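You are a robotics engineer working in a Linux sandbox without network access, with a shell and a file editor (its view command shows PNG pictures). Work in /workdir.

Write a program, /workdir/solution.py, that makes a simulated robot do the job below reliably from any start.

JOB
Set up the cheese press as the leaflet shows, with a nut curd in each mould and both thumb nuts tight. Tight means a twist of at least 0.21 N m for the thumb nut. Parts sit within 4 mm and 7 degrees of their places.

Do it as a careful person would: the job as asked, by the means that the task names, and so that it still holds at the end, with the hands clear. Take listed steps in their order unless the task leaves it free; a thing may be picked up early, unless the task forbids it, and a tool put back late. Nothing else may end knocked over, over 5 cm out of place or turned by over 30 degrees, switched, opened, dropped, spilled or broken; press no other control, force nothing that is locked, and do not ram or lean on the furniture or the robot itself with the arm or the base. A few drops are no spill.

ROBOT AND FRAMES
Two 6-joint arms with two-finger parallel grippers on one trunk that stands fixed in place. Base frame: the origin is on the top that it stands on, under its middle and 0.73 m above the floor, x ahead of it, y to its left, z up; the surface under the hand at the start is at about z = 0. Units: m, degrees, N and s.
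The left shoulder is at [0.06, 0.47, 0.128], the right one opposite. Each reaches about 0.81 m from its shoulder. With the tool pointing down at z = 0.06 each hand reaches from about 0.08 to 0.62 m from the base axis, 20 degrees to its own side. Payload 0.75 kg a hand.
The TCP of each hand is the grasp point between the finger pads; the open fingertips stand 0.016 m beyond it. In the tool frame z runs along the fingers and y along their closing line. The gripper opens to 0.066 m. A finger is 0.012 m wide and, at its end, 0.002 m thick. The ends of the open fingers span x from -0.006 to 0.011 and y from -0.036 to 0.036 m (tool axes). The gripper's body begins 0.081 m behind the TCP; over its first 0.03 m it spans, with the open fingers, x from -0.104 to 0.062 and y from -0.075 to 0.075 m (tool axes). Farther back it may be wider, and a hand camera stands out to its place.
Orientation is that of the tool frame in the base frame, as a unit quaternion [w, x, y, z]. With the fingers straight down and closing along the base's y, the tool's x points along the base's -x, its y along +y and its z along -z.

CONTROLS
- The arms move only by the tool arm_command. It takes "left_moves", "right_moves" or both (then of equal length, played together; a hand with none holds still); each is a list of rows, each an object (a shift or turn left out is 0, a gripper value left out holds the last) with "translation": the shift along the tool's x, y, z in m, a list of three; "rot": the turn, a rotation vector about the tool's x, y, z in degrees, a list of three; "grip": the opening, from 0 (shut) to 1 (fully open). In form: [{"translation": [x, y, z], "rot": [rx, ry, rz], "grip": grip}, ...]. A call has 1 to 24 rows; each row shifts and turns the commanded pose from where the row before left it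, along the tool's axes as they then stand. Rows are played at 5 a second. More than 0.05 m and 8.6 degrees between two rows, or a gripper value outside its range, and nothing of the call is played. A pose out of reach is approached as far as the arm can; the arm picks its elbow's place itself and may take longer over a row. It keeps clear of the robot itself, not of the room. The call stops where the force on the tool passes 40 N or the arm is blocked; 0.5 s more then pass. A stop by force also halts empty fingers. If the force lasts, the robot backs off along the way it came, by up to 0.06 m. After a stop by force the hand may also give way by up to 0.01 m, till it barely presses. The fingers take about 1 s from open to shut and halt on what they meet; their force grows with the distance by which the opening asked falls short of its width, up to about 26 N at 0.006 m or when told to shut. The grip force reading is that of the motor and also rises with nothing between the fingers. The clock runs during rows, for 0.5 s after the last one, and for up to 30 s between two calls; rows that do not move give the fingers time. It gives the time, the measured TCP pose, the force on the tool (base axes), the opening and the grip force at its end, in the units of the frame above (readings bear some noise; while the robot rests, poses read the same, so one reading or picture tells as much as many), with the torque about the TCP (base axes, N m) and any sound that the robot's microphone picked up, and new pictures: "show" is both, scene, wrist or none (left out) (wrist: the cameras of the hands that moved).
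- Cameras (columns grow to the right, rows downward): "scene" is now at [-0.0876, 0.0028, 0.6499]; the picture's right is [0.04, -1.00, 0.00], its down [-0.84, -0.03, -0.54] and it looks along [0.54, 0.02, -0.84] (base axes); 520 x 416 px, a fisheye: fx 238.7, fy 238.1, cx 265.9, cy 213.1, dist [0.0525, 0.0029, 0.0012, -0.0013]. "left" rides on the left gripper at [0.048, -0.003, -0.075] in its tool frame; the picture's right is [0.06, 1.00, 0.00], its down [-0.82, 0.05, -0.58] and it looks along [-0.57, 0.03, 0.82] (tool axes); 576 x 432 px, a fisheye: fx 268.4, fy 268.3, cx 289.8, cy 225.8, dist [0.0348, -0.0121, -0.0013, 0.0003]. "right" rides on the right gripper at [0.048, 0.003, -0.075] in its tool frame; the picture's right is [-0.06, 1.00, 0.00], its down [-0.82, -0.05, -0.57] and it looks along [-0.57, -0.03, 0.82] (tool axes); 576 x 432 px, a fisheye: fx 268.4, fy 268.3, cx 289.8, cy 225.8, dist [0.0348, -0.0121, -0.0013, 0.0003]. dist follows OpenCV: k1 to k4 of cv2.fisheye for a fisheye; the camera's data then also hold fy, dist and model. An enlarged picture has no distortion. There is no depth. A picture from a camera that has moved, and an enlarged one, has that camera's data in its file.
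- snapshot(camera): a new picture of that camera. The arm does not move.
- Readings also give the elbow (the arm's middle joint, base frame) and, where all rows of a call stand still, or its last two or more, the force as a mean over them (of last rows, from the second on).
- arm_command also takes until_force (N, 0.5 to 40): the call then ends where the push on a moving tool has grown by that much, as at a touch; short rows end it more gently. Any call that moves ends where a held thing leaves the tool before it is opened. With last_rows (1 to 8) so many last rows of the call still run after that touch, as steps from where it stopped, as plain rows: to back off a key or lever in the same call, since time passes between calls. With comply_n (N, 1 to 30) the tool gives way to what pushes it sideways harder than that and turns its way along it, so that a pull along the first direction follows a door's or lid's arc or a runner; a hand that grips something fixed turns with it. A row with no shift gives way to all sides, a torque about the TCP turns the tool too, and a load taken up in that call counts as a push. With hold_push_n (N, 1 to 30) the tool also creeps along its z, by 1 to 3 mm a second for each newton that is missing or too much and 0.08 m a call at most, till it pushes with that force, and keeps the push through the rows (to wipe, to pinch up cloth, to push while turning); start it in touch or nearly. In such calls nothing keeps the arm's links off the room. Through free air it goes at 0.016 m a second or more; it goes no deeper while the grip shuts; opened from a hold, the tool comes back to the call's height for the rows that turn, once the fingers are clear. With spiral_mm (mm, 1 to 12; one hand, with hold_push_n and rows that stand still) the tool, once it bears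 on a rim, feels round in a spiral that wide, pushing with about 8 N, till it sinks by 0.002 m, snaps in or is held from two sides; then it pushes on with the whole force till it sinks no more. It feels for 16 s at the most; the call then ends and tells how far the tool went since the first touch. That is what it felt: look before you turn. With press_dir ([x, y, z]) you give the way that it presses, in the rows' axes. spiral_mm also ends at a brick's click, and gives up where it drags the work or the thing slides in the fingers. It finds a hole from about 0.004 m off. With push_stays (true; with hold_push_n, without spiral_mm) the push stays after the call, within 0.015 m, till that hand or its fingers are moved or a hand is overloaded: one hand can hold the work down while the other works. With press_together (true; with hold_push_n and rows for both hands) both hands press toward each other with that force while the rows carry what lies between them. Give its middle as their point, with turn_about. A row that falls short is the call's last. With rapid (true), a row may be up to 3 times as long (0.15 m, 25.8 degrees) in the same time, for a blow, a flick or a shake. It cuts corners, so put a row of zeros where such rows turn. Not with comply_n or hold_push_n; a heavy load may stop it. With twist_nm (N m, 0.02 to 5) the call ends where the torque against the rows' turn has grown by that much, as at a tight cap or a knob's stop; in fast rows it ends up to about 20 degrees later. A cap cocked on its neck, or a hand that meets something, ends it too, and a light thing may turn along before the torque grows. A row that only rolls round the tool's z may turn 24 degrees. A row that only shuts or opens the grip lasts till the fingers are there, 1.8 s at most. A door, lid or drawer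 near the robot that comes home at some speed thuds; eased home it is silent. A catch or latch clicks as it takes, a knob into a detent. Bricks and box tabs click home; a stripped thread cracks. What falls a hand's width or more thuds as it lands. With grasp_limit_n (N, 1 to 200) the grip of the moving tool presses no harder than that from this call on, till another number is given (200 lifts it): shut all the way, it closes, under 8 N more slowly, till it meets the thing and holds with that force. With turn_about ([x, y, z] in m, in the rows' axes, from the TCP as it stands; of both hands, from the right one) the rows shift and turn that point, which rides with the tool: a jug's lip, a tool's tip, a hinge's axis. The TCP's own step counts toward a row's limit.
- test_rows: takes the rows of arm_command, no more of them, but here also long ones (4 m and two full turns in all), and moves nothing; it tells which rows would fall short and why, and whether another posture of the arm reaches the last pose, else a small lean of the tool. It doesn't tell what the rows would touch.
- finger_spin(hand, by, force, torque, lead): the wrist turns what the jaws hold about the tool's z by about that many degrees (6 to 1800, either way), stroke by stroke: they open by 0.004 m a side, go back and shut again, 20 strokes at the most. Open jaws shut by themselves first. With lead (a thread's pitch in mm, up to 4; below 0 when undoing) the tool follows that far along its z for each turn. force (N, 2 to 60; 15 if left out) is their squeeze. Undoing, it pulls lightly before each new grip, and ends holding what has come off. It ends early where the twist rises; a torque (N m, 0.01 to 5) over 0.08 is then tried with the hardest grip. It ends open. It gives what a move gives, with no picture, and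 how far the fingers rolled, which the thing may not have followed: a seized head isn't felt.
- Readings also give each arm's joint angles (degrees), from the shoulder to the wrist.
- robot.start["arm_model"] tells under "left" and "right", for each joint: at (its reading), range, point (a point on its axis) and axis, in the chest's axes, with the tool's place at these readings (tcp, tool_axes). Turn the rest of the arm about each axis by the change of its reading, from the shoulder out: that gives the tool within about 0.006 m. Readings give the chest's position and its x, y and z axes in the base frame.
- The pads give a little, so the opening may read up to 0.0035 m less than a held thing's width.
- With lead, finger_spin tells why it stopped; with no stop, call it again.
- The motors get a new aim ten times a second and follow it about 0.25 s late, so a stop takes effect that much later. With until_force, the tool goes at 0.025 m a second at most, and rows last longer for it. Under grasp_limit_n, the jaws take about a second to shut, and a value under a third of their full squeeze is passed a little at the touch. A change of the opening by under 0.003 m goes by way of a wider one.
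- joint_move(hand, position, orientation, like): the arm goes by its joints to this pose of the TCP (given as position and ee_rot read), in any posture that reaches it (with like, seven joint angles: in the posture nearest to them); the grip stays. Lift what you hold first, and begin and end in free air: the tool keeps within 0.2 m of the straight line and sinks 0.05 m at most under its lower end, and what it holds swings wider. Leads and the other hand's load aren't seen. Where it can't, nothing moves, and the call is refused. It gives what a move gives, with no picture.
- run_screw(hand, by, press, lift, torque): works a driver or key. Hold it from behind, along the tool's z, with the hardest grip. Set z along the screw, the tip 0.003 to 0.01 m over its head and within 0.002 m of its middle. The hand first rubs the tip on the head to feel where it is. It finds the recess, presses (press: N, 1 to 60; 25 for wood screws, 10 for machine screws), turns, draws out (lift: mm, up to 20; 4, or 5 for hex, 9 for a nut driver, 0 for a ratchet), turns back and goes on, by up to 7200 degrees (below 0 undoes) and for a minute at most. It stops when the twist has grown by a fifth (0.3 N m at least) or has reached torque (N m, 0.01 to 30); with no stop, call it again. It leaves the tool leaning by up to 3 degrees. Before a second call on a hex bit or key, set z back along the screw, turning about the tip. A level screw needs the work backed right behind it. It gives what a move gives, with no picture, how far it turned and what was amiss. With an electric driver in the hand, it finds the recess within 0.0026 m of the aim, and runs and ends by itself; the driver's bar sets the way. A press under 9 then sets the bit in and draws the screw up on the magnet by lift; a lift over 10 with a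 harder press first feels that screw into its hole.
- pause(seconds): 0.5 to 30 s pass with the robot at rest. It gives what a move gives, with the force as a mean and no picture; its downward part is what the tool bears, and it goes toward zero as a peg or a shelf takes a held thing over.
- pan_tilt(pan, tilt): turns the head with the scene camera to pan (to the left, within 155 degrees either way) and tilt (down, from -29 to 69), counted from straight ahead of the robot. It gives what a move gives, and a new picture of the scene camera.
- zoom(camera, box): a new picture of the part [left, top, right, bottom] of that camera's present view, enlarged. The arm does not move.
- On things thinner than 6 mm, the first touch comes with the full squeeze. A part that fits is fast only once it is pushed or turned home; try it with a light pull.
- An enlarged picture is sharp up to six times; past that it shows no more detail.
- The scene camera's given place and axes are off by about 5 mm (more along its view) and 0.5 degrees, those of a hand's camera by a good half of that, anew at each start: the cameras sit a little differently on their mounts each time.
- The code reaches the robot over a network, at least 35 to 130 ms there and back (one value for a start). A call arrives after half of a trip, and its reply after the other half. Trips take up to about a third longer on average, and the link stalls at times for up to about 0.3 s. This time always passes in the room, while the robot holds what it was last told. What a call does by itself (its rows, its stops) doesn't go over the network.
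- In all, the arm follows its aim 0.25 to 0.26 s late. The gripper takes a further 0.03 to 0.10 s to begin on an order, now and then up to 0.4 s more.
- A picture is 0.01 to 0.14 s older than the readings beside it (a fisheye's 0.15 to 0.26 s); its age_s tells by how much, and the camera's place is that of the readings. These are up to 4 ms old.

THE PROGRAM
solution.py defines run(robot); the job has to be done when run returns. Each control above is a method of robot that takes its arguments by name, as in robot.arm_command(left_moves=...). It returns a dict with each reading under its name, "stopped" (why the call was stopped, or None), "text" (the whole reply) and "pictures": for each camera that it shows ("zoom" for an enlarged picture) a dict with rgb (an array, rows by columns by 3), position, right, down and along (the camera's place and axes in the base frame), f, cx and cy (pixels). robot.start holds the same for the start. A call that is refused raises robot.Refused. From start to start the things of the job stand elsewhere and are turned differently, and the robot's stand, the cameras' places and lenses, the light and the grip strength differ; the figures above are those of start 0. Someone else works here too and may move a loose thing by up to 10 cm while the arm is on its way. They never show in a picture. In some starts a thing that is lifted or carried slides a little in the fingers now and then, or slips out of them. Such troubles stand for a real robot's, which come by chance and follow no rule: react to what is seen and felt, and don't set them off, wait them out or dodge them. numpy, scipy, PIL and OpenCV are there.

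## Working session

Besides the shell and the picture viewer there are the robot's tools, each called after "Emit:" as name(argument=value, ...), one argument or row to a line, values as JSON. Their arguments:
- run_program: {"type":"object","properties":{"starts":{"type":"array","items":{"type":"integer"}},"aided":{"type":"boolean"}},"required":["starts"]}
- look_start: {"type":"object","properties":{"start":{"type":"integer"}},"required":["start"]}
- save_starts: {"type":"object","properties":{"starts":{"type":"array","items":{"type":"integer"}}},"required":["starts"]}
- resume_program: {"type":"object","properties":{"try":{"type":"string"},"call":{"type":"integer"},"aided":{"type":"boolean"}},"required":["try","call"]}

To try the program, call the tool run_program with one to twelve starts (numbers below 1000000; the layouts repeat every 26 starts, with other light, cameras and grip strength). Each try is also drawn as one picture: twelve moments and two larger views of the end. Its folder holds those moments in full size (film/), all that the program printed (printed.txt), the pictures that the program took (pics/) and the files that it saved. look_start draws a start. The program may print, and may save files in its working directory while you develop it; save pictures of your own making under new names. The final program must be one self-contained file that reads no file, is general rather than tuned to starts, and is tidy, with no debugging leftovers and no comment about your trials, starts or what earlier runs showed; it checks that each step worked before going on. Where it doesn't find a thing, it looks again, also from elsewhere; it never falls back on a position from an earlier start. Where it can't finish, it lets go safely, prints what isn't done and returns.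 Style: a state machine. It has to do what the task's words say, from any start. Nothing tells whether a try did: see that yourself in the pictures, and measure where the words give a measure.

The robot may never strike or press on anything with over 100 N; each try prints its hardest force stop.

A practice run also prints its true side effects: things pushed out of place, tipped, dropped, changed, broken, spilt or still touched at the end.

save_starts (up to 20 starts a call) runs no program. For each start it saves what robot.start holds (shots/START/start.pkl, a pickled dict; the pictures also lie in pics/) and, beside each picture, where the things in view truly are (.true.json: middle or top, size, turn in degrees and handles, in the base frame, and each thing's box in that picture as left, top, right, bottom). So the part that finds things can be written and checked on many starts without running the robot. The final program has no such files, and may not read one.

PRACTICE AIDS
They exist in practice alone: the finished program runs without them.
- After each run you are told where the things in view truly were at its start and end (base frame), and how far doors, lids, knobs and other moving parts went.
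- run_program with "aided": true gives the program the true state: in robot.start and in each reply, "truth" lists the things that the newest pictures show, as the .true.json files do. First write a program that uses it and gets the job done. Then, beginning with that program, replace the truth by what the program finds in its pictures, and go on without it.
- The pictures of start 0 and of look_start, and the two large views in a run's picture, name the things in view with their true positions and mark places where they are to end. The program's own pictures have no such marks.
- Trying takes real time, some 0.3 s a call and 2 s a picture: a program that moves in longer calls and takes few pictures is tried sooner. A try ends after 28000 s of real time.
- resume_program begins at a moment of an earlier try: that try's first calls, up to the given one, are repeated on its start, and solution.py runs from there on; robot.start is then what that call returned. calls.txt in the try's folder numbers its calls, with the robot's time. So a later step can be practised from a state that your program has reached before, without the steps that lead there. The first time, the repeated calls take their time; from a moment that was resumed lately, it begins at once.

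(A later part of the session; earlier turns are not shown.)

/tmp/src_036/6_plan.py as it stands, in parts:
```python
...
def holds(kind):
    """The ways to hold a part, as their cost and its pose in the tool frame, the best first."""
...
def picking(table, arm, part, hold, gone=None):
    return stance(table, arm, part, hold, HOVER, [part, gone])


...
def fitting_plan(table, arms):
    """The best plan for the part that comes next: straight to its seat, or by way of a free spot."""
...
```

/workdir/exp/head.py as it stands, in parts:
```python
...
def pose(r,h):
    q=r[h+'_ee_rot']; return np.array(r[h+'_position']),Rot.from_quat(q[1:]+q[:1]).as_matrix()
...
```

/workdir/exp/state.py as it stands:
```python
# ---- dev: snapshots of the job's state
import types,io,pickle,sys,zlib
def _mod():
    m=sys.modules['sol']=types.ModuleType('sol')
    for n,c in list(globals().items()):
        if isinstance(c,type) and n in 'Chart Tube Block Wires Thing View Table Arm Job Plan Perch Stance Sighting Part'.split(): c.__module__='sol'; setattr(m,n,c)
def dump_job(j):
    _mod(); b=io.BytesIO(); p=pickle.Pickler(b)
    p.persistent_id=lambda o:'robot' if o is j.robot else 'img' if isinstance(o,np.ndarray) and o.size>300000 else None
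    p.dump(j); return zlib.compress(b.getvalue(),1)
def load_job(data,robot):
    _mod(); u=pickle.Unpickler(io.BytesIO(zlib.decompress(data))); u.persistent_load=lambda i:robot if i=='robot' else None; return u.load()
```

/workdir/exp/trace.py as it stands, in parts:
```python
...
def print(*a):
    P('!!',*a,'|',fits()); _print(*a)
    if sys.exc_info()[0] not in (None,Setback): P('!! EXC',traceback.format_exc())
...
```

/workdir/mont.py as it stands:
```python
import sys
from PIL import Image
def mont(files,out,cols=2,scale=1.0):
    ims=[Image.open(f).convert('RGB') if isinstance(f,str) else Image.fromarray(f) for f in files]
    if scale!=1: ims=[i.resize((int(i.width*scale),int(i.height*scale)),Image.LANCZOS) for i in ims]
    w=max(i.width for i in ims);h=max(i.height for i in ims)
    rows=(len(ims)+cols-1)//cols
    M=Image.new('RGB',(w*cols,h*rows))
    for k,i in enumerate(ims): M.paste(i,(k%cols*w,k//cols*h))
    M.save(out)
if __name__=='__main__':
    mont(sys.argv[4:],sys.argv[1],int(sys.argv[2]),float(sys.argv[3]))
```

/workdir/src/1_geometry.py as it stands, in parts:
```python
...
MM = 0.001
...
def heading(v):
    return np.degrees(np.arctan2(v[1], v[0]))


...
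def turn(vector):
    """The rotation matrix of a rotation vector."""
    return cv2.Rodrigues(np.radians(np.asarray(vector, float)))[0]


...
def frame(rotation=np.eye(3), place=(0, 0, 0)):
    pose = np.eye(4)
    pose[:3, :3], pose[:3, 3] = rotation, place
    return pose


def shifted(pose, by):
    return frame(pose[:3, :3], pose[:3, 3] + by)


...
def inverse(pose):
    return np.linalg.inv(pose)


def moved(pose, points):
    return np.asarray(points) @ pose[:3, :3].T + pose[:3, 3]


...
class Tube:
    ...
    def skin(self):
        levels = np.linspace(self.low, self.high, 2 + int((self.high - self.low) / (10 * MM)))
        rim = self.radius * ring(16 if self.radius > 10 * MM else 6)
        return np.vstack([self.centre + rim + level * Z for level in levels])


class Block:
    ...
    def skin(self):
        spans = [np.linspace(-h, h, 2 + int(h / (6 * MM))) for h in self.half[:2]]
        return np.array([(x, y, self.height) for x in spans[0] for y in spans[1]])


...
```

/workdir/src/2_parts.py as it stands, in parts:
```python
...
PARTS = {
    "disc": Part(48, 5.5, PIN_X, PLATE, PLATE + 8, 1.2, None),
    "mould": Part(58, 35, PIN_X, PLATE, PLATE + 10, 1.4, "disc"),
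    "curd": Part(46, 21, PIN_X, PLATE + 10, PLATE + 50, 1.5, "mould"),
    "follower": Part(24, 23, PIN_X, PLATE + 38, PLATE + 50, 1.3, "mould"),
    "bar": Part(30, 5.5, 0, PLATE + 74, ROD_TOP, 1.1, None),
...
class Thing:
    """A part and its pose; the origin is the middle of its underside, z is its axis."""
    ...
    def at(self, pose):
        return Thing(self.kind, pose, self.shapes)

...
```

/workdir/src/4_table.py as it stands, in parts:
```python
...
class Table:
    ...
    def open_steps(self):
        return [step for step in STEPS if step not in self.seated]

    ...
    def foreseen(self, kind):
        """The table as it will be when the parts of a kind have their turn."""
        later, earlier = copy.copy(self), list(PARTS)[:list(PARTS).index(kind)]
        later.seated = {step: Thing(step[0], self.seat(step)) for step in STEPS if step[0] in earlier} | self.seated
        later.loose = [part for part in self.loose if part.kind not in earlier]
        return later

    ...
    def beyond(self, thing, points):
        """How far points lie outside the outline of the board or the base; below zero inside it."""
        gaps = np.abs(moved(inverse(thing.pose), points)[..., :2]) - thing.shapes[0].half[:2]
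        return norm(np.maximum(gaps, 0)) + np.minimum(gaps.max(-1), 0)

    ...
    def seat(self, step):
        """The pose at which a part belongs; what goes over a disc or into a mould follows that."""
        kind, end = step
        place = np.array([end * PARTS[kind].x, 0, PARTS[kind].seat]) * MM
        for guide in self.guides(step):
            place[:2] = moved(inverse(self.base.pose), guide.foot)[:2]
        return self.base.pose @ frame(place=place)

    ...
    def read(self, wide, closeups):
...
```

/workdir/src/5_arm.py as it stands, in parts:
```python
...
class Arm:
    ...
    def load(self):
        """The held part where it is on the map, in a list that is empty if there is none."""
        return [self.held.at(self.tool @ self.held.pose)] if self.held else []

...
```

```bash
cd /workdir; cat dev.py; cat src/4_table.py | head -220
```

```text
import pickle,glob,time,sys,os
for _f in sorted(glob.glob('/workdir/src/[1-9]_*.py')): exec(compile(open(_f).read(),_f,'exec'))
View.green=None
from mont import mont
np.set_printoptions(precision=2,suppress=True,linewidth=200)
def rpose(r,h):
    q=r[h+'_ee_rot']; return frame(Rotation.from_quat(q[1:]+q[:1]).as_matrix(),r[h+'_position'])
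def draw(view,things,scale=2,fit=None,others=(),gamma=.8):
    im=cv2.resize(np.uint8(255*(np.clip(view.image,0,255)/255)**gamma),None,fx=scale,fy=scale,interpolation=cv2.INTER_CUBIC)
    if not things: return im
    p=Probes(view,things,others,np.zeros(3),leeway(.01,.001),4)
    if not len(p.pixels): return im
    f=(p.strengths*np.exp(-.5*p.offsets**2)).max(1)
    for u,g in zip(p.pixels,f):
        cv2.circle(im,tuple(np.int32(((u+.5)*scale-.5)*16)),16 if scale>1 else 10,(0,255,0) if g>.4 else (255,0,0),-1,cv2.LINE_AA,4)
    return im
def truth_things(T):
    out=[]
    bd=[t for t in T if 'board' in t['name']]
    for t in T:
        k=t['name'].split()[-1]
        if k not in SHAPES: continue
        R=turn(Z*t['yaw']); c=np.array(t['centre'])
        if t['tilt']>3 and bd:
            b=bd[0]; l=turn(Z*b['yaw']).T@(c-b['centre']); i=np.argmax(np.abs(l[:2])-[.36,.16]); o=turn(Z*b['yaw'])[:,i]*np.sign(l[i])
            R=turn(np.cross(Z,o)*t['tilt'])
        th=Thing(k,frame(R)); th.pose[:3,3]=c-R[:,2]*th.height/2; th.t=t; out.append(th)
    return out
def records(folder):
    f=open(folder+'/rec.pkl','rb')
    while True:
        try: n,k,r=pickle.load(f)
        except EOFError: return
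        if isinstance(r,dict):
            for p in r['pictures'].values(): p['rgb']=cv2.imdecode(p['rgb'],1)
        yield n,k,r
exec(open('/workdir/exp/state.py').read())
class Replay:
    class Refused(Exception): pass
    def __init__(s,folder,n=0,stop=10**9):
        s.it=records(folder); s.start=next(s.it)[2]; s.n=0; s.stop=stop
        for _ in range(n): next(s.it); s.n+=1
    def __getattr__(s,name):
        def call(**k):
            if s.n>=s.stop: raise KeyboardInterrupt
            n,kk,r=next(s.it); s.n+=1
            if n!=name: print('DIVERGED',s.n,n,name); raise KeyboardInterrupt
            return r
        return call
def job_at(folder,n,name=None,n0=0):
    F=open(folder+'/states.pkl','rb')
    while True:
        a,b,data=pickle.load(F)
        if a==n and name in(None,b): return load_job(data,Replay(folder,n-n0))
# ---------------------------------------------------------------- the map of the table

Sighting = namedtuple("Sighting", "score thing")
LIKELY, CERTAIN = 1.0, 1.35  # scores of a sighting: up to 1 for its edges and up to 1 for its colour


def best_of(sightings, count=1):
    return sorted(itertools.starmap(Sighting, sightings), key=lambda sighting: -sighting.score)[:count]


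class Table:
    """What is known of the room: board, press base, leaflet, the loose parts and the seated ones."""

    def __init__(self, robot, arms):
        self.robot = robot
        self.fixtures = [Thing("flange", frame())]
        self.fixtures += [Thing("pedestal", frame(place=arm.shoulder * [1, 1, 0])) for arm in arms]
        self.board = self.base = self.leaflet = self.overview = None
        self.chart = self.chart_at_grasp = None
        self.loose, self.seated = [], {}
        self.doubtful = set()  # the steps whose parts may or may not be in their seats
        self.refuted = []  # the loose parts that were not as they seemed
        self.astray = set()  # the kinds of which a part has gone astray, and may now rest in any way
        self.side_views = []  # from the resting hands, to confirm such a part

    @property
    def open_steps(self):
        return [step for step in STEPS if step not in self.seated]

    def next_up(self):
        """The open steps of the kind that comes next, and the loose parts of that kind."""
        kinds = [kind for kind, _ in self.open_steps[:1]]
        return ([step for step in self.open_steps if step[0] in kinds],
                [part for part in self.loose if part.kind in kinds])

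    def skipped(self):
        """The open steps that would have to go under a part that is seated."""
        return [step for step in self.open_steps if any(goes_over(later, step) for later in self.seated)]

    def bears(self, step):
        """Whether a seated part rests on that of a step, or is held by it, and so shows that it is there."""
        return any(goes_over(later, step) for later in self.seated if later[0] != "curd")

    def askew(self):
        """The moulds that stand tipped on their discs, with their steps."""
        return {part: step for part in self.loose for step in self.open_steps
                if part.kind == step[0] == "mould" and norm(part.foot - self.seat(step)[:3, 3]) < 12 * MM}

    def foreseen(self, kind):
        """The table as it will be when the parts of a kind have their turn."""
        later, earlier = copy.copy(self), list(PARTS)[:list(PARTS).index(kind)]
        later.seated = {step: Thing(step[0], self.seat(step)) for step in STEPS if step[0] in earlier} | self.seated
        later.loose = [part for part in self.loose if part.kind not in earlier]
        return later

    @property
    def press(self):
        return [self.base, *self.seated.values()]

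    @property
    def things(self):
        return [self.board, *self.press, *self.loose]

    def beyond(self, thing, points):
        """How far points lie outside the outline of the board or the base; below zero inside it."""
        gaps = np.abs(moved(inverse(thing.pose), points)[..., :2]) - thing.shapes[0].half[:2]
        return norm(np.maximum(gaps, 0)) + np.minimum(gaps.max(-1), 0)

    def bare_ground(self, points, margin=0.0):
        return BOARD_TOP * (self.beyond(self.board, points) < margin)

    def ground(self, points, margin=0.0):
        plate = points[..., 2] - moved(inverse(self.base.pose), points)[..., 2] + PLATE * MM
        return np.where(self.beyond(self.base, points) < margin, plate, self.bare_ground(points, margin))

    def obstacles(self, without=()):
        things = [Thing("trunk", frame()), *self.fixtures, self.leaflet, *self.press, *self.loose]
        return np.vstack([thing.skin() for thing in things if thing not in without])

    def guides(self, step):
        return [thing for key, thing in self.seated.items() if key == (PARTS[step[0]].guide, step[1])]

    def seat(self, step):
        """The pose at which a part belongs; what goes over a disc or into a mould follows that."""
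        kind, end = step
        place = np.array([end * PARTS[kind].x, 0, PARTS[kind].seat]) * MM
        for guide in self.guides(step):
            place[:2] = moved(inverse(self.base.pose), guide.foot)[:2]
        return self.base.pose @ frame(place=place)

    # Finding things

    def survey(self):
        """Maps everything anew with the scene camera."""
        wide = View(self.robot.pan_tilt(pan=0, tilt=57)["pictures"]["scene"], "scene")
        if self.overview:
            wide.pose = self.overview.pose @ inverse(self.overview.given) @ wide.given
        self.read(wide, self.closeups(wide, (0.17, 0.4), 120))

    def closeups(self, wide, distances, half_width):
        return [wide.zoom(self.robot, wide.project(X * x) + (column, 0))
                for x in distances for column in range(-half_width, half_width + 1, 80)]

    def whole_chart(self):
        """The scene camera's chart of the table out to its edges."""
        return Chart(self.overview, self.closeups(self.overview, (0, 0.17, 0.4), 200))

    def read(self, wide, closeups):
        if not self.overview:
            self.board = self.find_board(Chart(wide, closeups))
            fit = Fit(closeups, [self.board], leeway([6, 6, 9], 0.6), wide.eye, starts=60, spacing=10)
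            if fit.support < 0.3:
                raise Setback("the prep board is not to be seen")
            fit.move_cameras([wide, *closeups])
        self.overview = wide
        self.chart = chart = Chart(wide, closeups)
        self.board = self.refined(chart, self.board, sliding(2, 0.3)).thing
        self.find_base(chart)
        self.find_leaflet(chart)
        self.check_seats(chart)
        for thing in [*self.fixtures, self.leaflet, *self.press]:
            chart.explain(thing)
        for kind in ("bar", "disc", "curd", "follower", "mould", "spring", "nut"):
            self.find_loose(chart, kind)

    def look_for(self, kind, chart):
        """Adds what a further picture shows of a missing part."""
        if self.doubtful:
            self.check_seats(chart)
        for thing in [*self.fixtures, self.leaflet, *self.press, *self.loose]:
            chart.explain(thing)
        self.astray.add(kind)
        self.find_loose(chart, kind)

    def take(self, part, step):
        self.loose.remove(part)
        self.doubtful |= {step} - {None}
        self.chart_at_grasp = self.chart

    def refute(self, part):
        self.loose.remove(part)
        self.refuted.append(part)
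        self.astray.add(part.kind)

    def refined(self, chart, thing, spread, starts=12):
        others = [other for other in self.things if other and other.kind != thing.kind]
        views = chart.views + self.side_views * (thing.kind in self.astray)
        fit, thing = fitted(views, thing, spread, thing.middle if thing.kind in PARTS else thing.foot, others, starts)
        return Sighting(fit.support, thing)

    @staticmethod
    def find_board(chart):
        patches, count = ndimage.label(ndimage.binary_opening(coloured_like("board", chart.numbers), iterations=2))
        if not count:
            raise Setback("the prep board is not to be seen")
        sizes = np.bincount(patches[patches > 0])
        middle, sides, yaw = cv2.minAreaRect(np.float32(chart.POINTS[sizes[patches] > sizes.max() / 20][:, :2]))
        return Thing("board", frame(turn(Z * (yaw + 90 * (sides[0] < sides[1]))), (*middle, 0)))

    def find_leaflet(self, chart):
        """The leaflet leans back on its stand behind the board; the arms have to keep clear of it."""
        behind = self.board.pose[:3, 1] * np.sign(self.board.pose[0, 1])
        leaning = frame(turn(Z * (heading(behind) - 90)) @ turn(X * 54.7)) @ frame(place=SHAPES["leaflet"][0].half * Y)
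        guesses = [frame(turn(Z * yaw), self.board.foot + 0.21 * behind) @ leaning for yaw in range(-4, 5, 2)]
        (_, self.leaflet), = best_of(chart.matches(Thing("leaflet", pose), 0.12)[0] for pose in guesses)

    def find_base(self, chart):
        """Follows the base with all that is on it; where that fits poorly, looks for a better place."""
        self.base = self.base or Thing("base", self.scan_for_base(chart).pose)
        score, base = self.fit_press(chart, self.base)
        if score < 0.6:
            (score, base), = best_of([(score + 0.05, base), self.fit_press(chart, self.scan_for_base(chart))])
        if score < 0.35:
            raise Setback("the press base is not to be seen")
        motion = base.pose @ inverse(self.base.pose)
        for thing in self.press:
            thing.pose = motion @ thing.pose

    def fit_press(self, chart, guess):
        """Fits the whole press near a guess for its base, and then the base alone, as the parts have some play."""
        ends = frame(turn(Z * 180 * (guess.pose[:3, 0] @ self.base.pose[:3, 0] < 0)))
        base, *parts = (thing.at(guess.pose @ ends @ inverse(self.base.pose) @ thing.pose) for thing in self.press)
        base = self.as_lit(base)
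        fit = Fit(chart.views, [base, *parts], sliding(1.5, 0.7), base.foot, self.loose, starts=12)
        return Sighting(fit.support, self.refined(chart, base.at(fit.motion @ base.pose), sliding(0.5, 0.15)).thing)

    def as_lit(self, base):
        """The base as the scene camera shows it: in a glare, its outline is that of the flat part of its top."""
        view, points = self.overview, base.skin()
        glaring = tones(view.colours(view.project(points)[None]))[0, :, 0] > view.green[0] + 0.55
        seen = view.sees(points, self.seated.values())
        plate = Block(247, 87, PLATE) if (glaring & seen).sum() > 0.18 * seen.sum() else SHAPES["base"][0]
        return Thing("base", base.pose, [plate, *SHAPES["base"][1:]])

    def scan_for_base(self, chart):
        place = self.board.foot + BOARD_TOP * Z
        plates = [Thing("base", frame(turn(Z * yaw), place), SHAPES["base"][:1]) for yaw in range(0, 180, 4)]
        hints = best_of((chart.matches(plate, 0.4)[0] for plate in plates), 3)
        (_, base), = best_of(self.refined(chart, self.as_lit(plate), sliding(3, 2), 40)
                             for _, hint in hints for plate in standing(hint, self.bare_ground))
        if base.axis[2] < 0.9999:  # it rests on the table and on the board's edge
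            leaning = min(standing(base, self.bare_ground), key=lambda guess: angle_between(guess.axis, base.axis))
            return self.by_rods(chart, leaning, leeway([1.5, 1.5, 0.2], 0.7), leaning.foot)
        if base.foot[2] < MM or self.beyond(self.board, base.skin()).max() < 10 * MM:
            return base
        dipped = self.dipped(chart, base)
        return dipped if angle_between(Z, dipped.axis) > 0.4 else base

    def dipped(self, chart, base):
        """Fits a base that juts over an edge of the board: it may dip toward that edge, about its far side."""
        points = moved(inverse(self.board.pose), base.skin())
        out = max((X, Y, -X, -Y), key=lambda side: (points @ side).max() - abs(side @ self.board.shapes[0].half))
        out = self.board.pose[:3, :3] @ out
        hinge = base.foot + out * (((base.skin() - base.foot) @ out).min() + 20 * MM)
        return self.by_rods(chart, base, leeway([2, 2, 0.1], [0.05, 1, 0.6], turn(Z * heading(out))), hinge)

    @staticmethod
    def by_rods(chart, base, spread, pivot):
        """Fits the base by its rods and pins alone, which show its tilt better than its shiny plate does."""
        fit = Fit(chart.views, [Thing("base", base.pose, base.shapes[1:])], spread, pivot, starts=150, spacing=2)
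```

```bash
cd /workdir; cat > exp/barnear.py <<'EOF'
exec(open('dev.py').read())
F=open('runs/050_start213/states.pkl','rb')
L=[]
while True:
    try: a,b,data=pickle.load(F)
    except EOFError: break
    L.append((a,b,data))
for a,b,data in L:
    if b=='prepare':
        job=load_job(data,None)
        print(a,b,job.table.open_steps[:1])
        if job.table.open_steps[0][0]=='bar': break
t=job.table
print('base',t.base.foot,heading(t.base.pose[:3,0]))
for p in t.loose: print(p.kind,p.foot,heading(p.pose[:3,0]))
pickle.dump(data,open('/tmp/bar213.pkl','wb'))
EOF
python3 exp/barnear.py; cat exp/state.py; cat src/5_arm.py
```

```text
# ---- dev: snapshots of the job's state
import types,io,pickle,sys,zlib
def _mod():
    m=sys.modules['sol']=types.ModuleType('sol')
    for n,c in list(globals().items()):
        if isinstance(c,type) and n in 'Chart Tube Block Wires Thing View Table Arm Job Plan Perch Stance Sighting Part'.split(): c.__module__='sol'; setattr(m,n,c)
def dump_job(j):
    _mod(); b=io.BytesIO(); p=pickle.Pickler(b)
    p.persistent_id=lambda o:'robot' if o is j.robot else 'img' if isinstance(o,np.ndarray) and o.size>300000 else None
    p.dump(j); return zlib.compress(b.getvalue(),1)
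def load_job(data,robot):
    _mod(); u=pickle.Unpickler(io.BytesIO(zlib.decompress(data))); u.persistent_load=lambda i:robot if i=='robot' else None; return u.load()
# ---------------------------------------------------------------- the arms

UPPER_ARM, FOREARM, HAND, CRANK = 0.3059, 0.3, 0.1997, 11.24
WIDEST, LONGEST_ROW = 66 * MM, 48 * MM
DOWN = np.diag([-1.0, 1.0, -1.0])
JOINT_LIMITS = np.array([(-150, -65, 21, -85, 20, -165), (150, 67, 157, 85, 121, 165)])
SIDE_LEAN = 7.5  # how far the upper arm may lean out sideways, as the robot may stand beside a wall


class Arm:
    """One arm: its kinematics, the errors of its readings, its moves and its camera.

    `read` is the tool's pose as the motors tell it, `tool` where it truly is on the map, `aim` the
    commanded joint angles, and `held` the part between the fingers, with its pose in the tool frame.
    """

    def __init__(self, robot, side):
        self.robot, self.side = robot, side
        self.shoulder = np.add(robot.start["arm_model"][side]["point"][1], robot.start["chest position"])
        self.errors, self.variance = np.zeros(24), np.eye(24)
        self.held = self.mount = self.green = None
        self.mishaps = []  # the poses aimed at when something went wrong
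        self.take_in(robot.start)
        self.aim = self.goal = self.seen_at = self.joints

    def take_in(self, reply):
        w, x, y, z = reply[self.side + "_ee_rot"]
        self.read = frame(Rotation.from_quat([x, y, z, w]).as_matrix(), reply[self.side + "_position"])
        self.joints = self.joints_of(self.read)
        self.opening, self.push = reply[self.side + "_width"], reply[self.side + "_wrist_force"][2]
        self.reply = reply

    # Kinematics

    def joints_of(self, pose):
        wrist = moved(pose, -HAND * Z) - self.shoulder
        bend = np.arccos(np.clip((wrist @ wrist - UPPER_ARM ** 2 - FOREARM ** 2) / (2 * UPPER_ARM * FOREARM), -1, 1))
        lift = np.arctan2(norm(wrist[:2]), wrist[2])
        lift -= np.arctan2(FOREARM * np.sin(bend), UPPER_ARM + FOREARM * np.cos(bend))
        waist, lift, bend = heading(wrist), np.degrees(lift), np.degrees(bend)
        rest = (turn(Z * waist) @ turn(Y * (lift + bend))).T @ pose[:3, :3]
        return np.array([waist, lift - CRANK, bend + CRANK, heading(rest[:, 2]), angle_between(Z, rest[:, 2]),
                         heading(rest[2] * [-1, 1, 1])])

    def links(self, joints):
        """The tool's pose, and each joint's axis and a point on it."""
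        waist = turn(Z * joints[0])
        forearm = waist @ turn(Y * (joints[1] + joints[2]))
        hand = forearm @ turn(Z * joints[3]) @ turn(Y * joints[4])
        elbow = self.shoulder + UPPER_ARM * waist @ turn(Y * (joints[1] + CRANK)) @ Z
        wrist = elbow + FOREARM * forearm @ Z
        return (frame(hand @ turn(Z * joints[5]), wrist + HAND * hand @ Z),
                np.array([Z, waist @ Y, waist @ Y, forearm @ Z, hand @ Y, hand @ Z]),
                np.array([self.shoulder, self.shoulder, elbow, wrist, wrist, wrist]))

    def pose_of(self, joints):
        return self.links(joints)[0]

    def spare(self, pose):
        """How far the joints stay from their limits at a true pose; below zero it is out of reach."""
        joints = self.joints_of(self.read_for(pose))
        lean = (joints[1] + CRANK) * np.sin(np.radians(joints[0])) * np.sign(self.shoulder[1])
        return min(*(joints - JOINT_LIMITS[0]), *(JOINT_LIMITS[1] - joints), SIDE_LEAN - lean)

    def unease(self, pose):
        """The cost of a stretched elbow, a twisted wrist, a hand close to its shoulder, and mishaps at that pose."""
        read = self.read_for(pose)
        joints = self.joints_of(read)
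        room = norm((moved(read, list(itertools.product(*np.transpose(BODY_BOXES[0]) * MM))) - self.shoulder)[:, :2])
        changes = [inverse(pose) @ mishap for mishap in self.mishaps]
        mishaps = sum(norm(change[:3, 3]) < 25 * MM and norm(turn_vector(change)) < 28 for change in changes)
        return ((max(0, 50 - joints[2]) / 5) ** 2 + (joints[5] / 150) ** 2 + 30 * ramp(room.min(), 0.13, 0.1) ** 2
                + 4 * mishaps)

    # The errors of the readings: an offset of each joint, of the tool and of the map, and a rest
    # that holds near the posture of the last picture. A Kalman filter learns them.

    def nearness(self, joints):
        return np.exp(-(norm((joints - self.seen_at) * [1, 1, 1, 1, 1, 0.4]) / 40) ** 2)

    def effects(self, read):
        joints = self.joints_of(read)
        _, axes, points = self.links(joints)
        by_joints = np.hstack([np.radians(np.cross(axes, read[:3, 3] - points)), axes]).T
        return np.hstack([by_joints * [0.8, 0.6, 0.8, 2.5, 2, 2.5], leeway(0.7, 0.3, read), leeway([6, 6, 2], 0.35),
                          leeway(0.8, 0.25) * self.nearness(joints)])

    def true_of(self, read):
        error = self.effects(read) @ self.errors
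        return frame(turn(error[3:]) @ read[:3, :3], read[:3, 3] + error[:3])

    def read_for(self, pose):
        read = pose
        for _ in range(3):
            error = self.effects(read) @ self.errors
            read = frame(turn(-error[3:]) @ pose[:3, :3], pose[:3, 3] - error[:3])
        return read

    @property
    def tool(self):
        return self.true_of(self.read)

    @property
    def load(self):
        """The held part where it is on the map, in a list that is empty if there is none."""
        return [self.held.at(self.tool @ self.held.pose)] if self.held else []

    # The camera

    def picture(self):
        view = View(self.robot.snapshot(camera=self.side)["pictures"][self.side], self.side, self.green)
        if self.mount is None:
            self.calibrate(view)
        view.pose = self.tool @ self.mount
        mask_fingers(view, self.tool, self.opening)
        return view

    def calibrate(self, view):
        """Finds where the camera sits on the hand: from the fingers' dark silhouette, then from their sharp edges."""
        fingers, silhouette = Thing("fingers", self.read, [finger_edges(self.opening)]), copy.copy(view)
        silhouette.image = np.maximum(view.image, 0.7 * view.image.mean())
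        Fit([silhouette], [fingers], leeway(3, 0.1), view.eye, starts=400).move_cameras([view])
        fit = Fit([view], [fingers], leeway(0.5, 0.1), view.eye)
        if fit.support < 0.7:
            raise Setback(f"the {self.side} camera does not show its fingers clearly")
        self.mount, self.green = inverse(fit.motion @ self.read) @ view.pose, Chart(view).views[0].green

    def look(self, things):
        """Learns from the known things in a picture where the hand truly is; if they don't fit, it looks again."""
        fading = np.r_[np.ones(18), np.full(6, 0.9 * self.nearness(self.joints))]
        self.errors, self.seen_at = self.errors * fading, self.joints
        self.variance = self.variance * np.outer(fading, fading) + np.diag(1 - fading ** 2)
        effects = self.effects(self.read)
        expected, place = effects @ self.variance @ effects.T, self.tool[:3, 3]
        for doubt, starts, enough in ((1.5, 60, 0.35), (4, 500, 0.55)):
            view = self.picture()
            fit = Fit([view], things, doubt * np.linalg.cholesky(expected), place, self.load, starts, spacing=7)
            if fit.support > enough:
                change = np.r_[moved(fit.motion, place) - place, turn_vector(fit.motion)]
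                gain = self.variance @ effects.T @ np.linalg.inv(expected + 9 * fit.variance)
                self.errors = self.errors - gain @ change
                self.variance = self.variance - gain @ effects @ self.variance
                view.pose = self.tool @ self.mount
                break
        return view

    # Moves. `goal` holds the joint angles last asked for. Coming down, the arm rests near its aim;
    # on the way up, friction holds the shoulder and the elbow back, so their aim has to lead.

    def lead(self, joints):
        return np.array([0, -0.6 - 3.2 * norm((self.pose_of(joints)[:3, 3] - self.shoulder)[:2]), -0.6, 0, 0, 0])

    def command(self, rows, **options):
        self.take_in(self.robot.arm_command(**{self.side + "_moves": rows}, **options))
        short = "out of reach" in self.reply["text"] and any("rot" in row for row in rows)
        stop = self.reply["stopped"] or "falls short of its aim" * short
        if stop:
            self.aim = self.goal = self.joints
        if stop and "torque grew" not in stop:
            raise Setback(f"the {self.side} arm {stop}")

    def play(self, aims, paces=LONGEST_ROW):
        rows = []
        for aim, pace in zip(aims, np.broadcast_to(paces, len(aims))):
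            change = inverse(self.pose_of(self.aim)) @ self.pose_of(aim)
            count = 1 + int(max(norm(change[:3, 3]) / pace, norm(turn_vector(change)) / 8.4))
            shift, spin = change[:3, 3] / count, turn_vector(change) / count
            rows += [{"translation": (turn(-spin * i) @ shift).tolist(), "rot": spin.tolist()} for i in range(count)]
            self.aim = aim
        rows.append({})
        for first in range(0, len(rows), 24):
            self.command(rows[first:first + 24])

    def line(self, poses, pace):
        path = []
        for end in map(self.read_for, poses):
            start = self.pose_of(self.goal)
            shift, spin = end[:3, 3] - start[:3, 3], turn_vector(end @ inverse(start))
            count = 1 + int(max(norm(shift), norm(spin) * 3.2 * MM) / pace)
            path += [self.joints_of(frame(turn(spin * share) @ start[:3, :3], start[:3, 3] + shift * share))
                     for share in np.arange(1, count + 1) / count]
            self.goal = path[-1]
        return path

    def go(self, up=(), down=(), pace=25 * MM):
        """Moves in straight lines, first up and across through some true poses, then down through others."""
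        rising, sinking = self.line(up, pace), np.reshape(self.line(down, pace / 2), (-1, 6))
        sinking[::-1, 1] = np.minimum.accumulate(sinking[::-1, 1])  # a shoulder that overshoots would not come back
        rising += list(sinking[:1]) if rising else []
        self.play([*(joints + self.lead(joints) for joints in rising), *sinking],
                  [LONGEST_ROW] * len(rising) + [max(0.6 * pace, 10 * MM)] * len(sinking))

    def settle(self, rows=1):
        self.command([{}] * rows)

    def accept(self, share=1.0):
        """After a descent in free air: lets the next move make up for a share of what this one missed."""
        self.aim = self.goal = self.goal + share * (self.joints - self.goal)

    def creep(self, pose):
        """A short step down; if the shoulder has to go back for it, it is led as on the way up."""
        back = self.joints_of(self.read_for(pose))[1] < self.joints[1] - 0.3
        self.go([pose] if back else [], [pose], pace=8 * MM)
        self.accept(0.55)

    def stir(self, radius):
        """Leads the fingertips once round a small circle by the wrist alone, whose joints hardly stick."""
        pose, wrist = self.pose_of(self.aim), self.links(self.aim)[2][-1]
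        tilts = np.degrees(radius / HAND) * (ring(10) + 0.7 * np.outer(np.tile(ring(5)[:, 1], 2), Z))
        self.play([self.joints_of(about(turn(tilt), wrist) @ pose) for tilt in (*tilts, tilts[0], 0 * Z)])

    def poise(self, shift=0.0):
        """Aims so that the hand neither sinks nor rises by itself while its wrist rolls."""
        self.goal = self.joints_of(shifted(self.pose_of(self.goal), shift))
        self.play([self.goal + self.lead(self.goal) / 2])

    def grip(self, opening, **options):
        self.command([{"grip": float(np.clip(opening / WIDEST, 0, 1))}, {}], **options)

    def roll(self, angle, opening=None, **options):
        """Rolls the wrist, after setting the fingers if an opening is given. Returns the twist then felt."""
        count = 1 + int(abs(angle) / 23.9)
        rows = [] if opening is None else [{"grip": opening / WIDEST}]
        self.aim, self.goal = (joints + angle * np.eye(6)[5] for joints in (self.aim, self.goal))
        self.command(rows + [{"rot": [0, 0, float(angle / count)]}] * count + [{}], **options)
        return self.reply[self.side + "_torque"][2]

Traceback (most recent call last):
  File "/workdir/exp/barnear.py", line 13, in <module>
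    t=job.table
      ^^^
NameError: name 'job' is not defined. Did you mean: 'Job'?
```

```bash
cd /workdir; tail -60 runs/052_start26005/calls.txt | cut -c1-160 | head -5; grep -n "left the tool" runs/052_start26005/calls.txt | cut -c1-200; sed -n 220,400p src/4_table.py; grep -n "def upright" -A45 src/3_vision.py
```

```text
390 532.0 s arm_command
391 533.2 s arm_command
392 538.7 s arm_command
393 539.7 s arm_command
394 541.5 s arm_command
        fit = Fit(chart.views, [Thing("base", base.pose, base.shapes[1:])], spread, pivot, starts=150, spacing=2)
        return base.at(fit.motion @ base.pose)

    def check_seats(self, chart):
        """Follows the seated parts within their play, and looks whether they are really there."""
        for step in [step for step in STEPS[::-1] if step in self.seated or step in self.doubtful]:
            if step in self.seated and any(goes_over(later, step) for later in self.doubtful):
                continue
            part, spread = Thing(step[0], self.seat(step)), sliding(0.7, 0.1)
            known = self.seated.pop(step, part)
            if part.kind == "nut":
                part, spread = known, leeway([0.2, 0.2, 1], 0.1, self.base.pose)
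            fit, part = fitted(chart.views, part, spread, part.middle, self.things, starts=12)
            coloured = colour_match(chart.views, part, self.things) > 0.4
            outlined = fit.support > 0.7 and fit.count > 200
            if outlined or coloured and fit.support > (0.3 if part.kind == "curd" else 0.45):
                self.doubtful.discard(step)
            elif fit.count > 60 and fit.support < 0.3 and not self.bears(step):
                self.doubtful.add(step)
            if step in self.doubtful:
                self.astray.add(part.kind)
            else:
                self.seated[step] = part if fit.support > 0.5 else known

    def find_loose(self, chart, kind):
        """Finds the parts of a kind that are not seated. One that is hidden now is taken to be where it was seen."""
        count = sum(step[0] == kind for step in self.open_steps)
        known = [part for part in self.loose if part.kind == kind]
        self.loose = [part for part in self.loose if part.kind != kind]
        found = [Sighting(LIKELY, part) if chart.hides(part) else self.rated(chart, part, 0.7) for part in known]
        if sum(score > CERTAIN for score, _ in found) < count:
            found = [(score + 0.2, part) for score, part in found if score >= LIKELY] + self.scan(chart, kind)
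        for score, part in best_of(found, len(found)):
            if score >= LIKELY and count and all(norm(part.middle - other.middle) > 15 * MM for other in self.loose):
                self.loose.append(part)
                chart.explain(part)
                count -= 1

    def scan(self, chart, kind):
        """Sightings of a kind of part anywhere in a chart."""
        count = 4
        if kind in self.astray:
            count, chart = 8, chart.reopened(self.chart_at_grasp)
            for part in [part for part in self.press if part.kind == kind]:
                chart.explain(part)
        samples = [part.at(shifted(part.pose, self.board.foot + BOARD_TOP * Z)) for part in upright(kind, 4)]
        hints = best_of((match for sample in samples for match in chart.matches(sample, 0.7, count)), count)
        found = [self.identify(chart, hint) for score, hint in hints if score > 0.15]
        for step in [step for step in self.doubtful if step[0] == kind == "mould"]:  # it may be tipped on its disc
            support, mould = self.refined(chart, Thing(kind, self.seat(step)), leeway(3, 7), 300)
            found.append(Sighting(2 * support * (colour_match(chart.views, mould, self.things) > 0.4), mould))
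        return found

    def rated(self, chart, guess, doubt):
        """A part fitted near a guess, with how well its edges and its colour agree with the pictures."""
        support, part = self.refined(chart, guess, resting_leeway(guess, doubt, chart.eye))
        if part.kind == "spring":
            support += 3 * coil_match(chart.views, part, self.things) - 0.7
        if part.kind in self.astray:
            support -= self.denial(part)
        refuted = sum(norm(part.middle - other.middle) < 6 * MM and angle_between(part.axis, other.axis) < 10
                      for other in self.refuted)
        return Sighting(support + chart.matches(part, 0)[0][0] - 0.1 * (part.axis[2] < 0.99) - 0.2 * refuted, part)

    def denial(self, part):
        """How strongly it speaks against a sighting that it lacks its colour from aside, or reaches into the press."""
        colour = colour_match(self.side_views, part, self.things) if self.side_views else 1
        inside = np.any([thing.blocks(part.middle, part.core()) for thing in self.press], axis=0)
        return max(0.5 - colour, 0) + inside.mean()

    def identify(self, chart, hint):
        """How a part rests near the place of a hint: standing, lying, or propped on something."""
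        best = Sighting(0.0, hint)
        _, hint = chart.matches(hint, 0.025)[0]
        for guesses, doubt, handicap in self.postures(chart, hint):
            (score, part), = best_of(self.rated(chart, guess, doubt) for guess in guesses)
            best, = best_of([best, (score - handicap, part)])
            if best.score > CERTAIN + 0.2 * (hint.kind in self.astray):
                break
        return best

    def postures(self, chart, hint):
        """Groups of ways to rest about there, the usual ones first, each with a doubt in mm and a handicap."""
        def likeliest(parts, shift=0, count=4):
            matches = [chart.matches(part.at(shifted(part.pose, shift)), 0.012)[0] for part in parts]
            return [part for _, part in best_of(matches, count)]

        place, astray = np.r_[hint.middle[:2], self.ground(hint.middle)], hint.kind in self.astray
        usual = likeliest(standing(hint, self.ground))
        usual += [part.flipped() for part in usual if astray and part.kind in ONE_WAY_UP]
        yield usual, 1.5, 0
        if hint.kind != "bar":
            yield likeliest(toppled(hint.kind, 15), place), 1.5, 0
        if astray:
            guesses, props = usual + likeliest(propped(hint), place, 10), cKDTree(self.obstacles())
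            sight = (chart.eye - hint.middle) / (chart.eye - hint.middle)[2]
            raised = [part.at(shifted(part.pose, sight * rise * MM)) for part in guesses for rise in range(12, 130, 12)]
            raised = [part for part in raised if props.query(part.skin())[0].min() < 6 * MM]
            yield sorted(guesses + raised, key=self.denial)[:24], 4, 0.12


def standing(hint, ground):
    """The ways in which a thing stands on its underside about there: on the lowest plane over the ground."""
    flat, boxy = frame(turn(Z * heading(hint.pose[:3, 0])), hint.foot * [1, 1, 0]), isinstance(hint.shapes[0], Block)
    if boxy:
        sole = np.mgrid[-1:1:60j, -1:1:40j, 0:1].reshape(3, -1).T * hint.shapes[0].half @ flat[:3, :3].T
    else:
        sole = np.vstack([ring(24) * share * tube.radius + tube.low * Z
                          for tube in hint.shapes for share in np.linspace(0.05, 0.95, 10)])
    planes = []
    for nudge in np.vstack([0 * X, ring(4) * 6 * MM]):
        foot = flat[:3, 3] + nudge
        heights = ground(foot + sole)
        plane = Z * heights[0]
        if np.ptp(heights) > MM:
            plane = linprog(Z, -sole * [1, 1, 0] - Z, sole[:, 2] - heights, bounds=(None, None)).x
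        if all(norm((plane - other) * [0.03, 0.03, 1]) > 2 * MM for other in planes):
            planes.append(plane)
            rotation = swing(Z, Z - plane * [1, 1, 0]) @ flat[:3, :3]
            if not boxy:
                rotation = turn(Z * heading(-plane)) @ turn(Y * angle_between(Z, rotation[:, 2]))
            yield hint.at(frame(rotation, foot + plane * Z))


def tilted(kind, tilts, yaws):
    """A part that rests over the origin, in each of these attitudes."""
    parts = [Thing(kind, frame(turn(Z * yaw) @ turn(Y * tilt))) for tilt in tilts for yaw in yaws]
    return [part.at(shifted(part.pose, -np.r_[part.middle[:2], part.skin()[:, 2].min()])) for part in parts]


def upright(kind, yaw_step):
    return tilted(kind, [0], range(0, 180, yaw_step if kind == "bar" else 180))


def toppled(kind, yaw_step):
    return tilted(kind, SIDE_TILTS.get(kind, [90]), range(0, 360 if kind in ONE_WAY_UP else 180, yaw_step))


def propped(hint):
    if hint.kind == "bar":
        return tilted("bar", range(-24, 25, 5), heading(hint.pose[:3, 0]) + np.arange(-16, 17, 4))
    return tilted(hint.kind, range(16, 170 if hint.kind in ONE_WAY_UP else 90, 21), range(0, 360, 24))


def resting_leeway(part, shift, eye):
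    """How far a resting part may be off its supposed pose, given a doubt in mm about its place.

    With a great doubt it may rest on anything, and so be nearer to the eye that saw it or farther off.
    """
    if shift > 3:
        return leeway([2, 2, shift], 3 if part.kind == "bar" else 7, swing(Z, eye - part.middle))
    if abs(part.axis[2]) > 0.9995:
        return leeway([shift, shift, 0.2], [0.1, 0.1, shift])
    if any(abs(angle_between(Z, part.axis) - tilt) < 2 for tilt in SIDE_TILTS.get(part.kind, [90])):
        return leeway([shift, shift, 0.3], [0.5, 0.5, 4 * shift])
    return leeway([shift, shift, 0.5], shift * (0.7 if part.kind == "bar" else 1.5))
```

```bash
cd /workdir; cat > exp/barnear.py <<'EOF'
exec(open('dev.py').read())
F=open('runs/050_start213/states.pkl','rb')
L=[]
while True:
    try: a,b,data=pickle.load(F)
    except EOFError: break
    L.append((a,b,data))
print(sorted({b for a,b,d in L}))
for a,b,data in L:
    if b=='reach':
        job=load_job(data,None)
        print(a,b,job.table.open_steps[:1],job.plan.part.kind, job.plan.step)
        if job.table.open_steps[0][0]=='bar': break
t=job.table
print('base',t.base.foot,heading(t.base.pose[:3,0]))
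for p in t.loose: print(p.kind,p.foot*1000,heading(p.pose[:3,0]))
pickle.dump(data,open('/tmp/bar213.pkl','wb'))
EOF
python3 exp/barnear.py
```

```text
['align', 'begin', 'carry', 'finish', 'grasp', 'leave', 'lift', 'lower', 'perch', 'reach', 'recover', 'release', 'run_down', 'survey', 'tighten']
13 reach [('disc', -1)] disc ('disc', 1)
55 reach [('disc', -1)] disc ('disc', -1)
97 reach [('mould', -1)] mould ('mould', -1)
145 reach [('mould', 1)] mould ('mould', 1)
191 reach [('curd', -1)] curd ('curd', -1)
235 reach [('curd', 1)] curd ('curd', 1)
278 reach [('follower', -1)] follower ('follower', 1)
325 reach [('follower', -1)] follower ('follower', -1)
370 reach [('bar', 0)] bar ('bar', 0)
base [ 0.31 -0.    0.01] 90.03495828823597
bar [425.74  -4.67  10.24] 89.92840091140233
spring [259.28 368.7    0.04] -179.89504166815234
spring [ 270.16 -290.8    10.  ] -179.97187408569465
nut [507.04 334.6   10.04] 41.64956820817489
nut [492.   -43.58  10.05] -139.51115425594662
```

```bash
cd /workdir; nproc; cat > exp/barnear2.py <<'EOF'
exec(open('dev.py').read())
from multiprocessing import Pool
data=pickle.load(open('/tmp/bar213.pkl','rb'))
def trial(a):
    dx,dy,yaw=a
    job=load_job(data,None); t=job.table
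    bar=[p for p in t.loose if p.kind=='bar'][0]
    bar.pose=frame(turn(Z*(90+yaw)),t.base.foot+np.array([dx,dy,0])*MM)
    gap=t.beyond(t.base,bar.skin()).min()/MM
    if gap<0: return a,gap,None
    t0=time.time()
    p=fitting_plan(t,job.arms)
    return a,round(gap,1),round(p.cost,1),p.step,(inverse(p.hold)[:3,3]*1000).round() if p.arm else None,round(time.time()-t0,1)
A=[(dx,dy,yaw) for dx in (62,69,74,80,-62,-69,-76) for dy in (-15,40) for yaw in (0,3)]
with Pool(4) as P:
    for r in P.imap(trial,A): print(r)
EOF
timeout 500 python3 exp/barnear2.py
```

```text
2
((62, -15, 0), np.float64(1.9), inf, None, None, 5.3)
((62, -15, 3), np.float64(-4.196274636455791), None)
((62, 40, 0), np.float64(2.0), inf, None, None, 5.5)
((62, 40, 3), np.float64(-1.798070440337876), None)
((69, -15, 0), np.float64(8.9), inf, None, None, 5.7)
((69, -15, 3), np.float64(2.8), inf, None, None, 4.6)
((69, 40, 0), np.float64(9.0), inf, None, None, 5.3)
((69, 40, 3), np.float64(4.6), inf, None, None, 5.2)
((74, -15, 0), np.float64(13.9), inf, None, None, 5.0)
((74, -15, 3), np.float64(7.8), np.float64(241.7), ('bar', 0), array([75.,  0., 20.]), 8.7)
((74, 40, 0), np.float64(14.0), inf, None, None, 5.0)
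((74, 40, 3), np.float64(9.6), np.float64(234.6), ('bar', 0), array([-72.,   0.,  19.]), 11.7)
((80, -15, 0), np.float64(19.9), np.float64(18.7), ('bar', 0), array([ 3.,  0., 19.]), 9.8)
((80, -15, 3), np.float64(13.8), np.float64(18.7), ('bar', 0), array([ 3.,  0., 19.]), 10.6)
((80, 40, 0), np.float64(20.0), np.float64(18.7), ('bar', 0), array([ 3.,  0., 19.]), 8.3)
((80, 40, 3), np.float64(15.6), np.float64(19.1), ('bar', 0), array([ 3.,  0., 19.]), 7.9)
((-62, -15, 0), np.float64(1.9), inf, None, None, 5.6)
((-62, -15, 3), np.float64(-2.995658464362408), None)
((-62, 40, 0), np.float64(1.9), inf, None, None, 5.5)
((-62, 40, 3), np.float64(-4.21153933515929), None)
((-69, -15, 0), np.float64(8.9), inf, None, None, 5.4)
((-69, -15, 3), np.float64(3.4), inf, None, None, 5.6)
((-69, 40, 0), np.float64(8.9), inf, None, None, 5.3)
((-69, 40, 3), np.float64(2.8), inf, None, None, 5.2)
((-76, -15, 0), np.float64(15.9), inf, None, None, 5.5)
((-76, -15, 3), np.float64(10.4), np.float64(223.3), ('bar', 0), array([-22.,   0.,  19.]), 5.6)
((-76, 40, 0), np.float64(15.9), inf, None, None, 4.6)
((-76, 40, 3), np.float64(9.8), np.float64(32.5), ('bar', 0), array([-75.,   0.,  20.]), 5.0)
```

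```bash
cd /workdir; cat > exp/near3.py <<'EOF'
exec(open('dev.py').read())
from multiprocessing import Pool
data=pickle.load(open('/tmp/bar213.pkl','rb'))
def trial(a):
    kind,post,seed=a
    rng=np.random.default_rng(seed)
    job=load_job(data,None); t=job.table
    t.loose=[]; t.seated={}
    t=t.foreseen(kind)
    if kind!='bar' and rng.random()<.5:
        s=(kind,int(rng.choice([-1,1]))); t.seated[s]=Thing(kind,t.seat(s))
    S=(upright if post=='u' else toppled)(kind,5)
    while True:
        p=S[rng.integers(len(S))]
        p=p.at(shifted(p.pose,t.base.foot+np.array([rng.uniform(-.11,.11),rng.uniform(-.19,.19),0])))
        gap=t.beyond(t.base,p.skin()).min()/MM
        if 0<gap<6: break
    t.loose=[p]
    best=np.inf
    for c,h in holds(kind):
        for arm in job.arms:
            best=min(best,c+picking(t,arm,p,h).cost)
        if best<100: break
    loc=moved(inverse(t.base.pose),p.middle)/MM
    return kind,post,round(gap,1),loc.round()[:2],round(heading(t.base.pose[:3,:3].T@p.axis)) if post=='t' else 0,round(best,1)
A=[(k,p,s) for k in PARTS if k!='bar' for p in 'ut' for s in range(30) if not(p=='t' and k in('disc',))]
from collections import defaultdict
R=defaultdict(list)
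with Pool(2) as P:
    for r in P.imap(trial,A): R[r[:2]].append(r)
for k,v in R.items():
    print(k,'none',sum(r[-1]==np.inf for r in v),'last',sum(150<r[-1]<np.inf for r in v),'of',len(v))
    for r in v:
        if r[-1]==np.inf: print('    ',*r[2:])
EOF
time timeout 550 python3 exp/near3.py
```

```text
('disc', 'u') none 0 last 0 of 30
('mould', 'u') none 0 last 0 of 30
('mould', 't') none 0 last 0 of 30
('curd', 'u') none 0 last 0 of 30
('curd', 't') none 0 last 0 of 30
('follower', 'u') none 0 last 0 of 30
('follower', 't') none 8 last 4 of 30
     2.7 [-149.  -43.] 20 inf
     4.3 [-15.  68.] -30 inf
     4.0 [-40.  70.] -130 inf
     2.3 [111.  69.] -15 inf
     1.3 [-33.  67.] -50 inf
     0.8 [-92. -66.] 40 inf
     1.0 [  8. -67.] 45 inf
     4.8 [138.  68.] -105 inf
('spring', 'u') none 0 last 0 of 30
('spring', 't') none 14 last 3 of 30
     5.6 [-73. -61.] -15 inf
     1.9 [-35. -58.] -25 inf
     1.5 [-40. -60.] -70 inf
     3.4 [-104.  -61.] 30 inf
     3.8 [-92.  57.] 5 inf
     0.6 [-138.   -3.] -55 inf
     5.1 [65. 59.] 10 inf
     4.7 [-38. -63.] 45 inf
     0.2 [-15. -59.] -50 inf
     1.2 [13. 59.] -35 inf
     5.8 [108.  61.] 15 inf
     4.0 [-139.  -11.] -75 inf
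     5.6 [-70. -62.] -25 inf
     4.6 [-142.   37.] 60 inf
('nut', 'u') none 0 last 0 of 30
('nut', 't') none 2 last 9 of 30
     3.7 [145.  25.] 75 inf
     1.9 [-15. -58.] -120 inf
real	1m29.905s
user	2m49.677s
sys	0m1.892s
```

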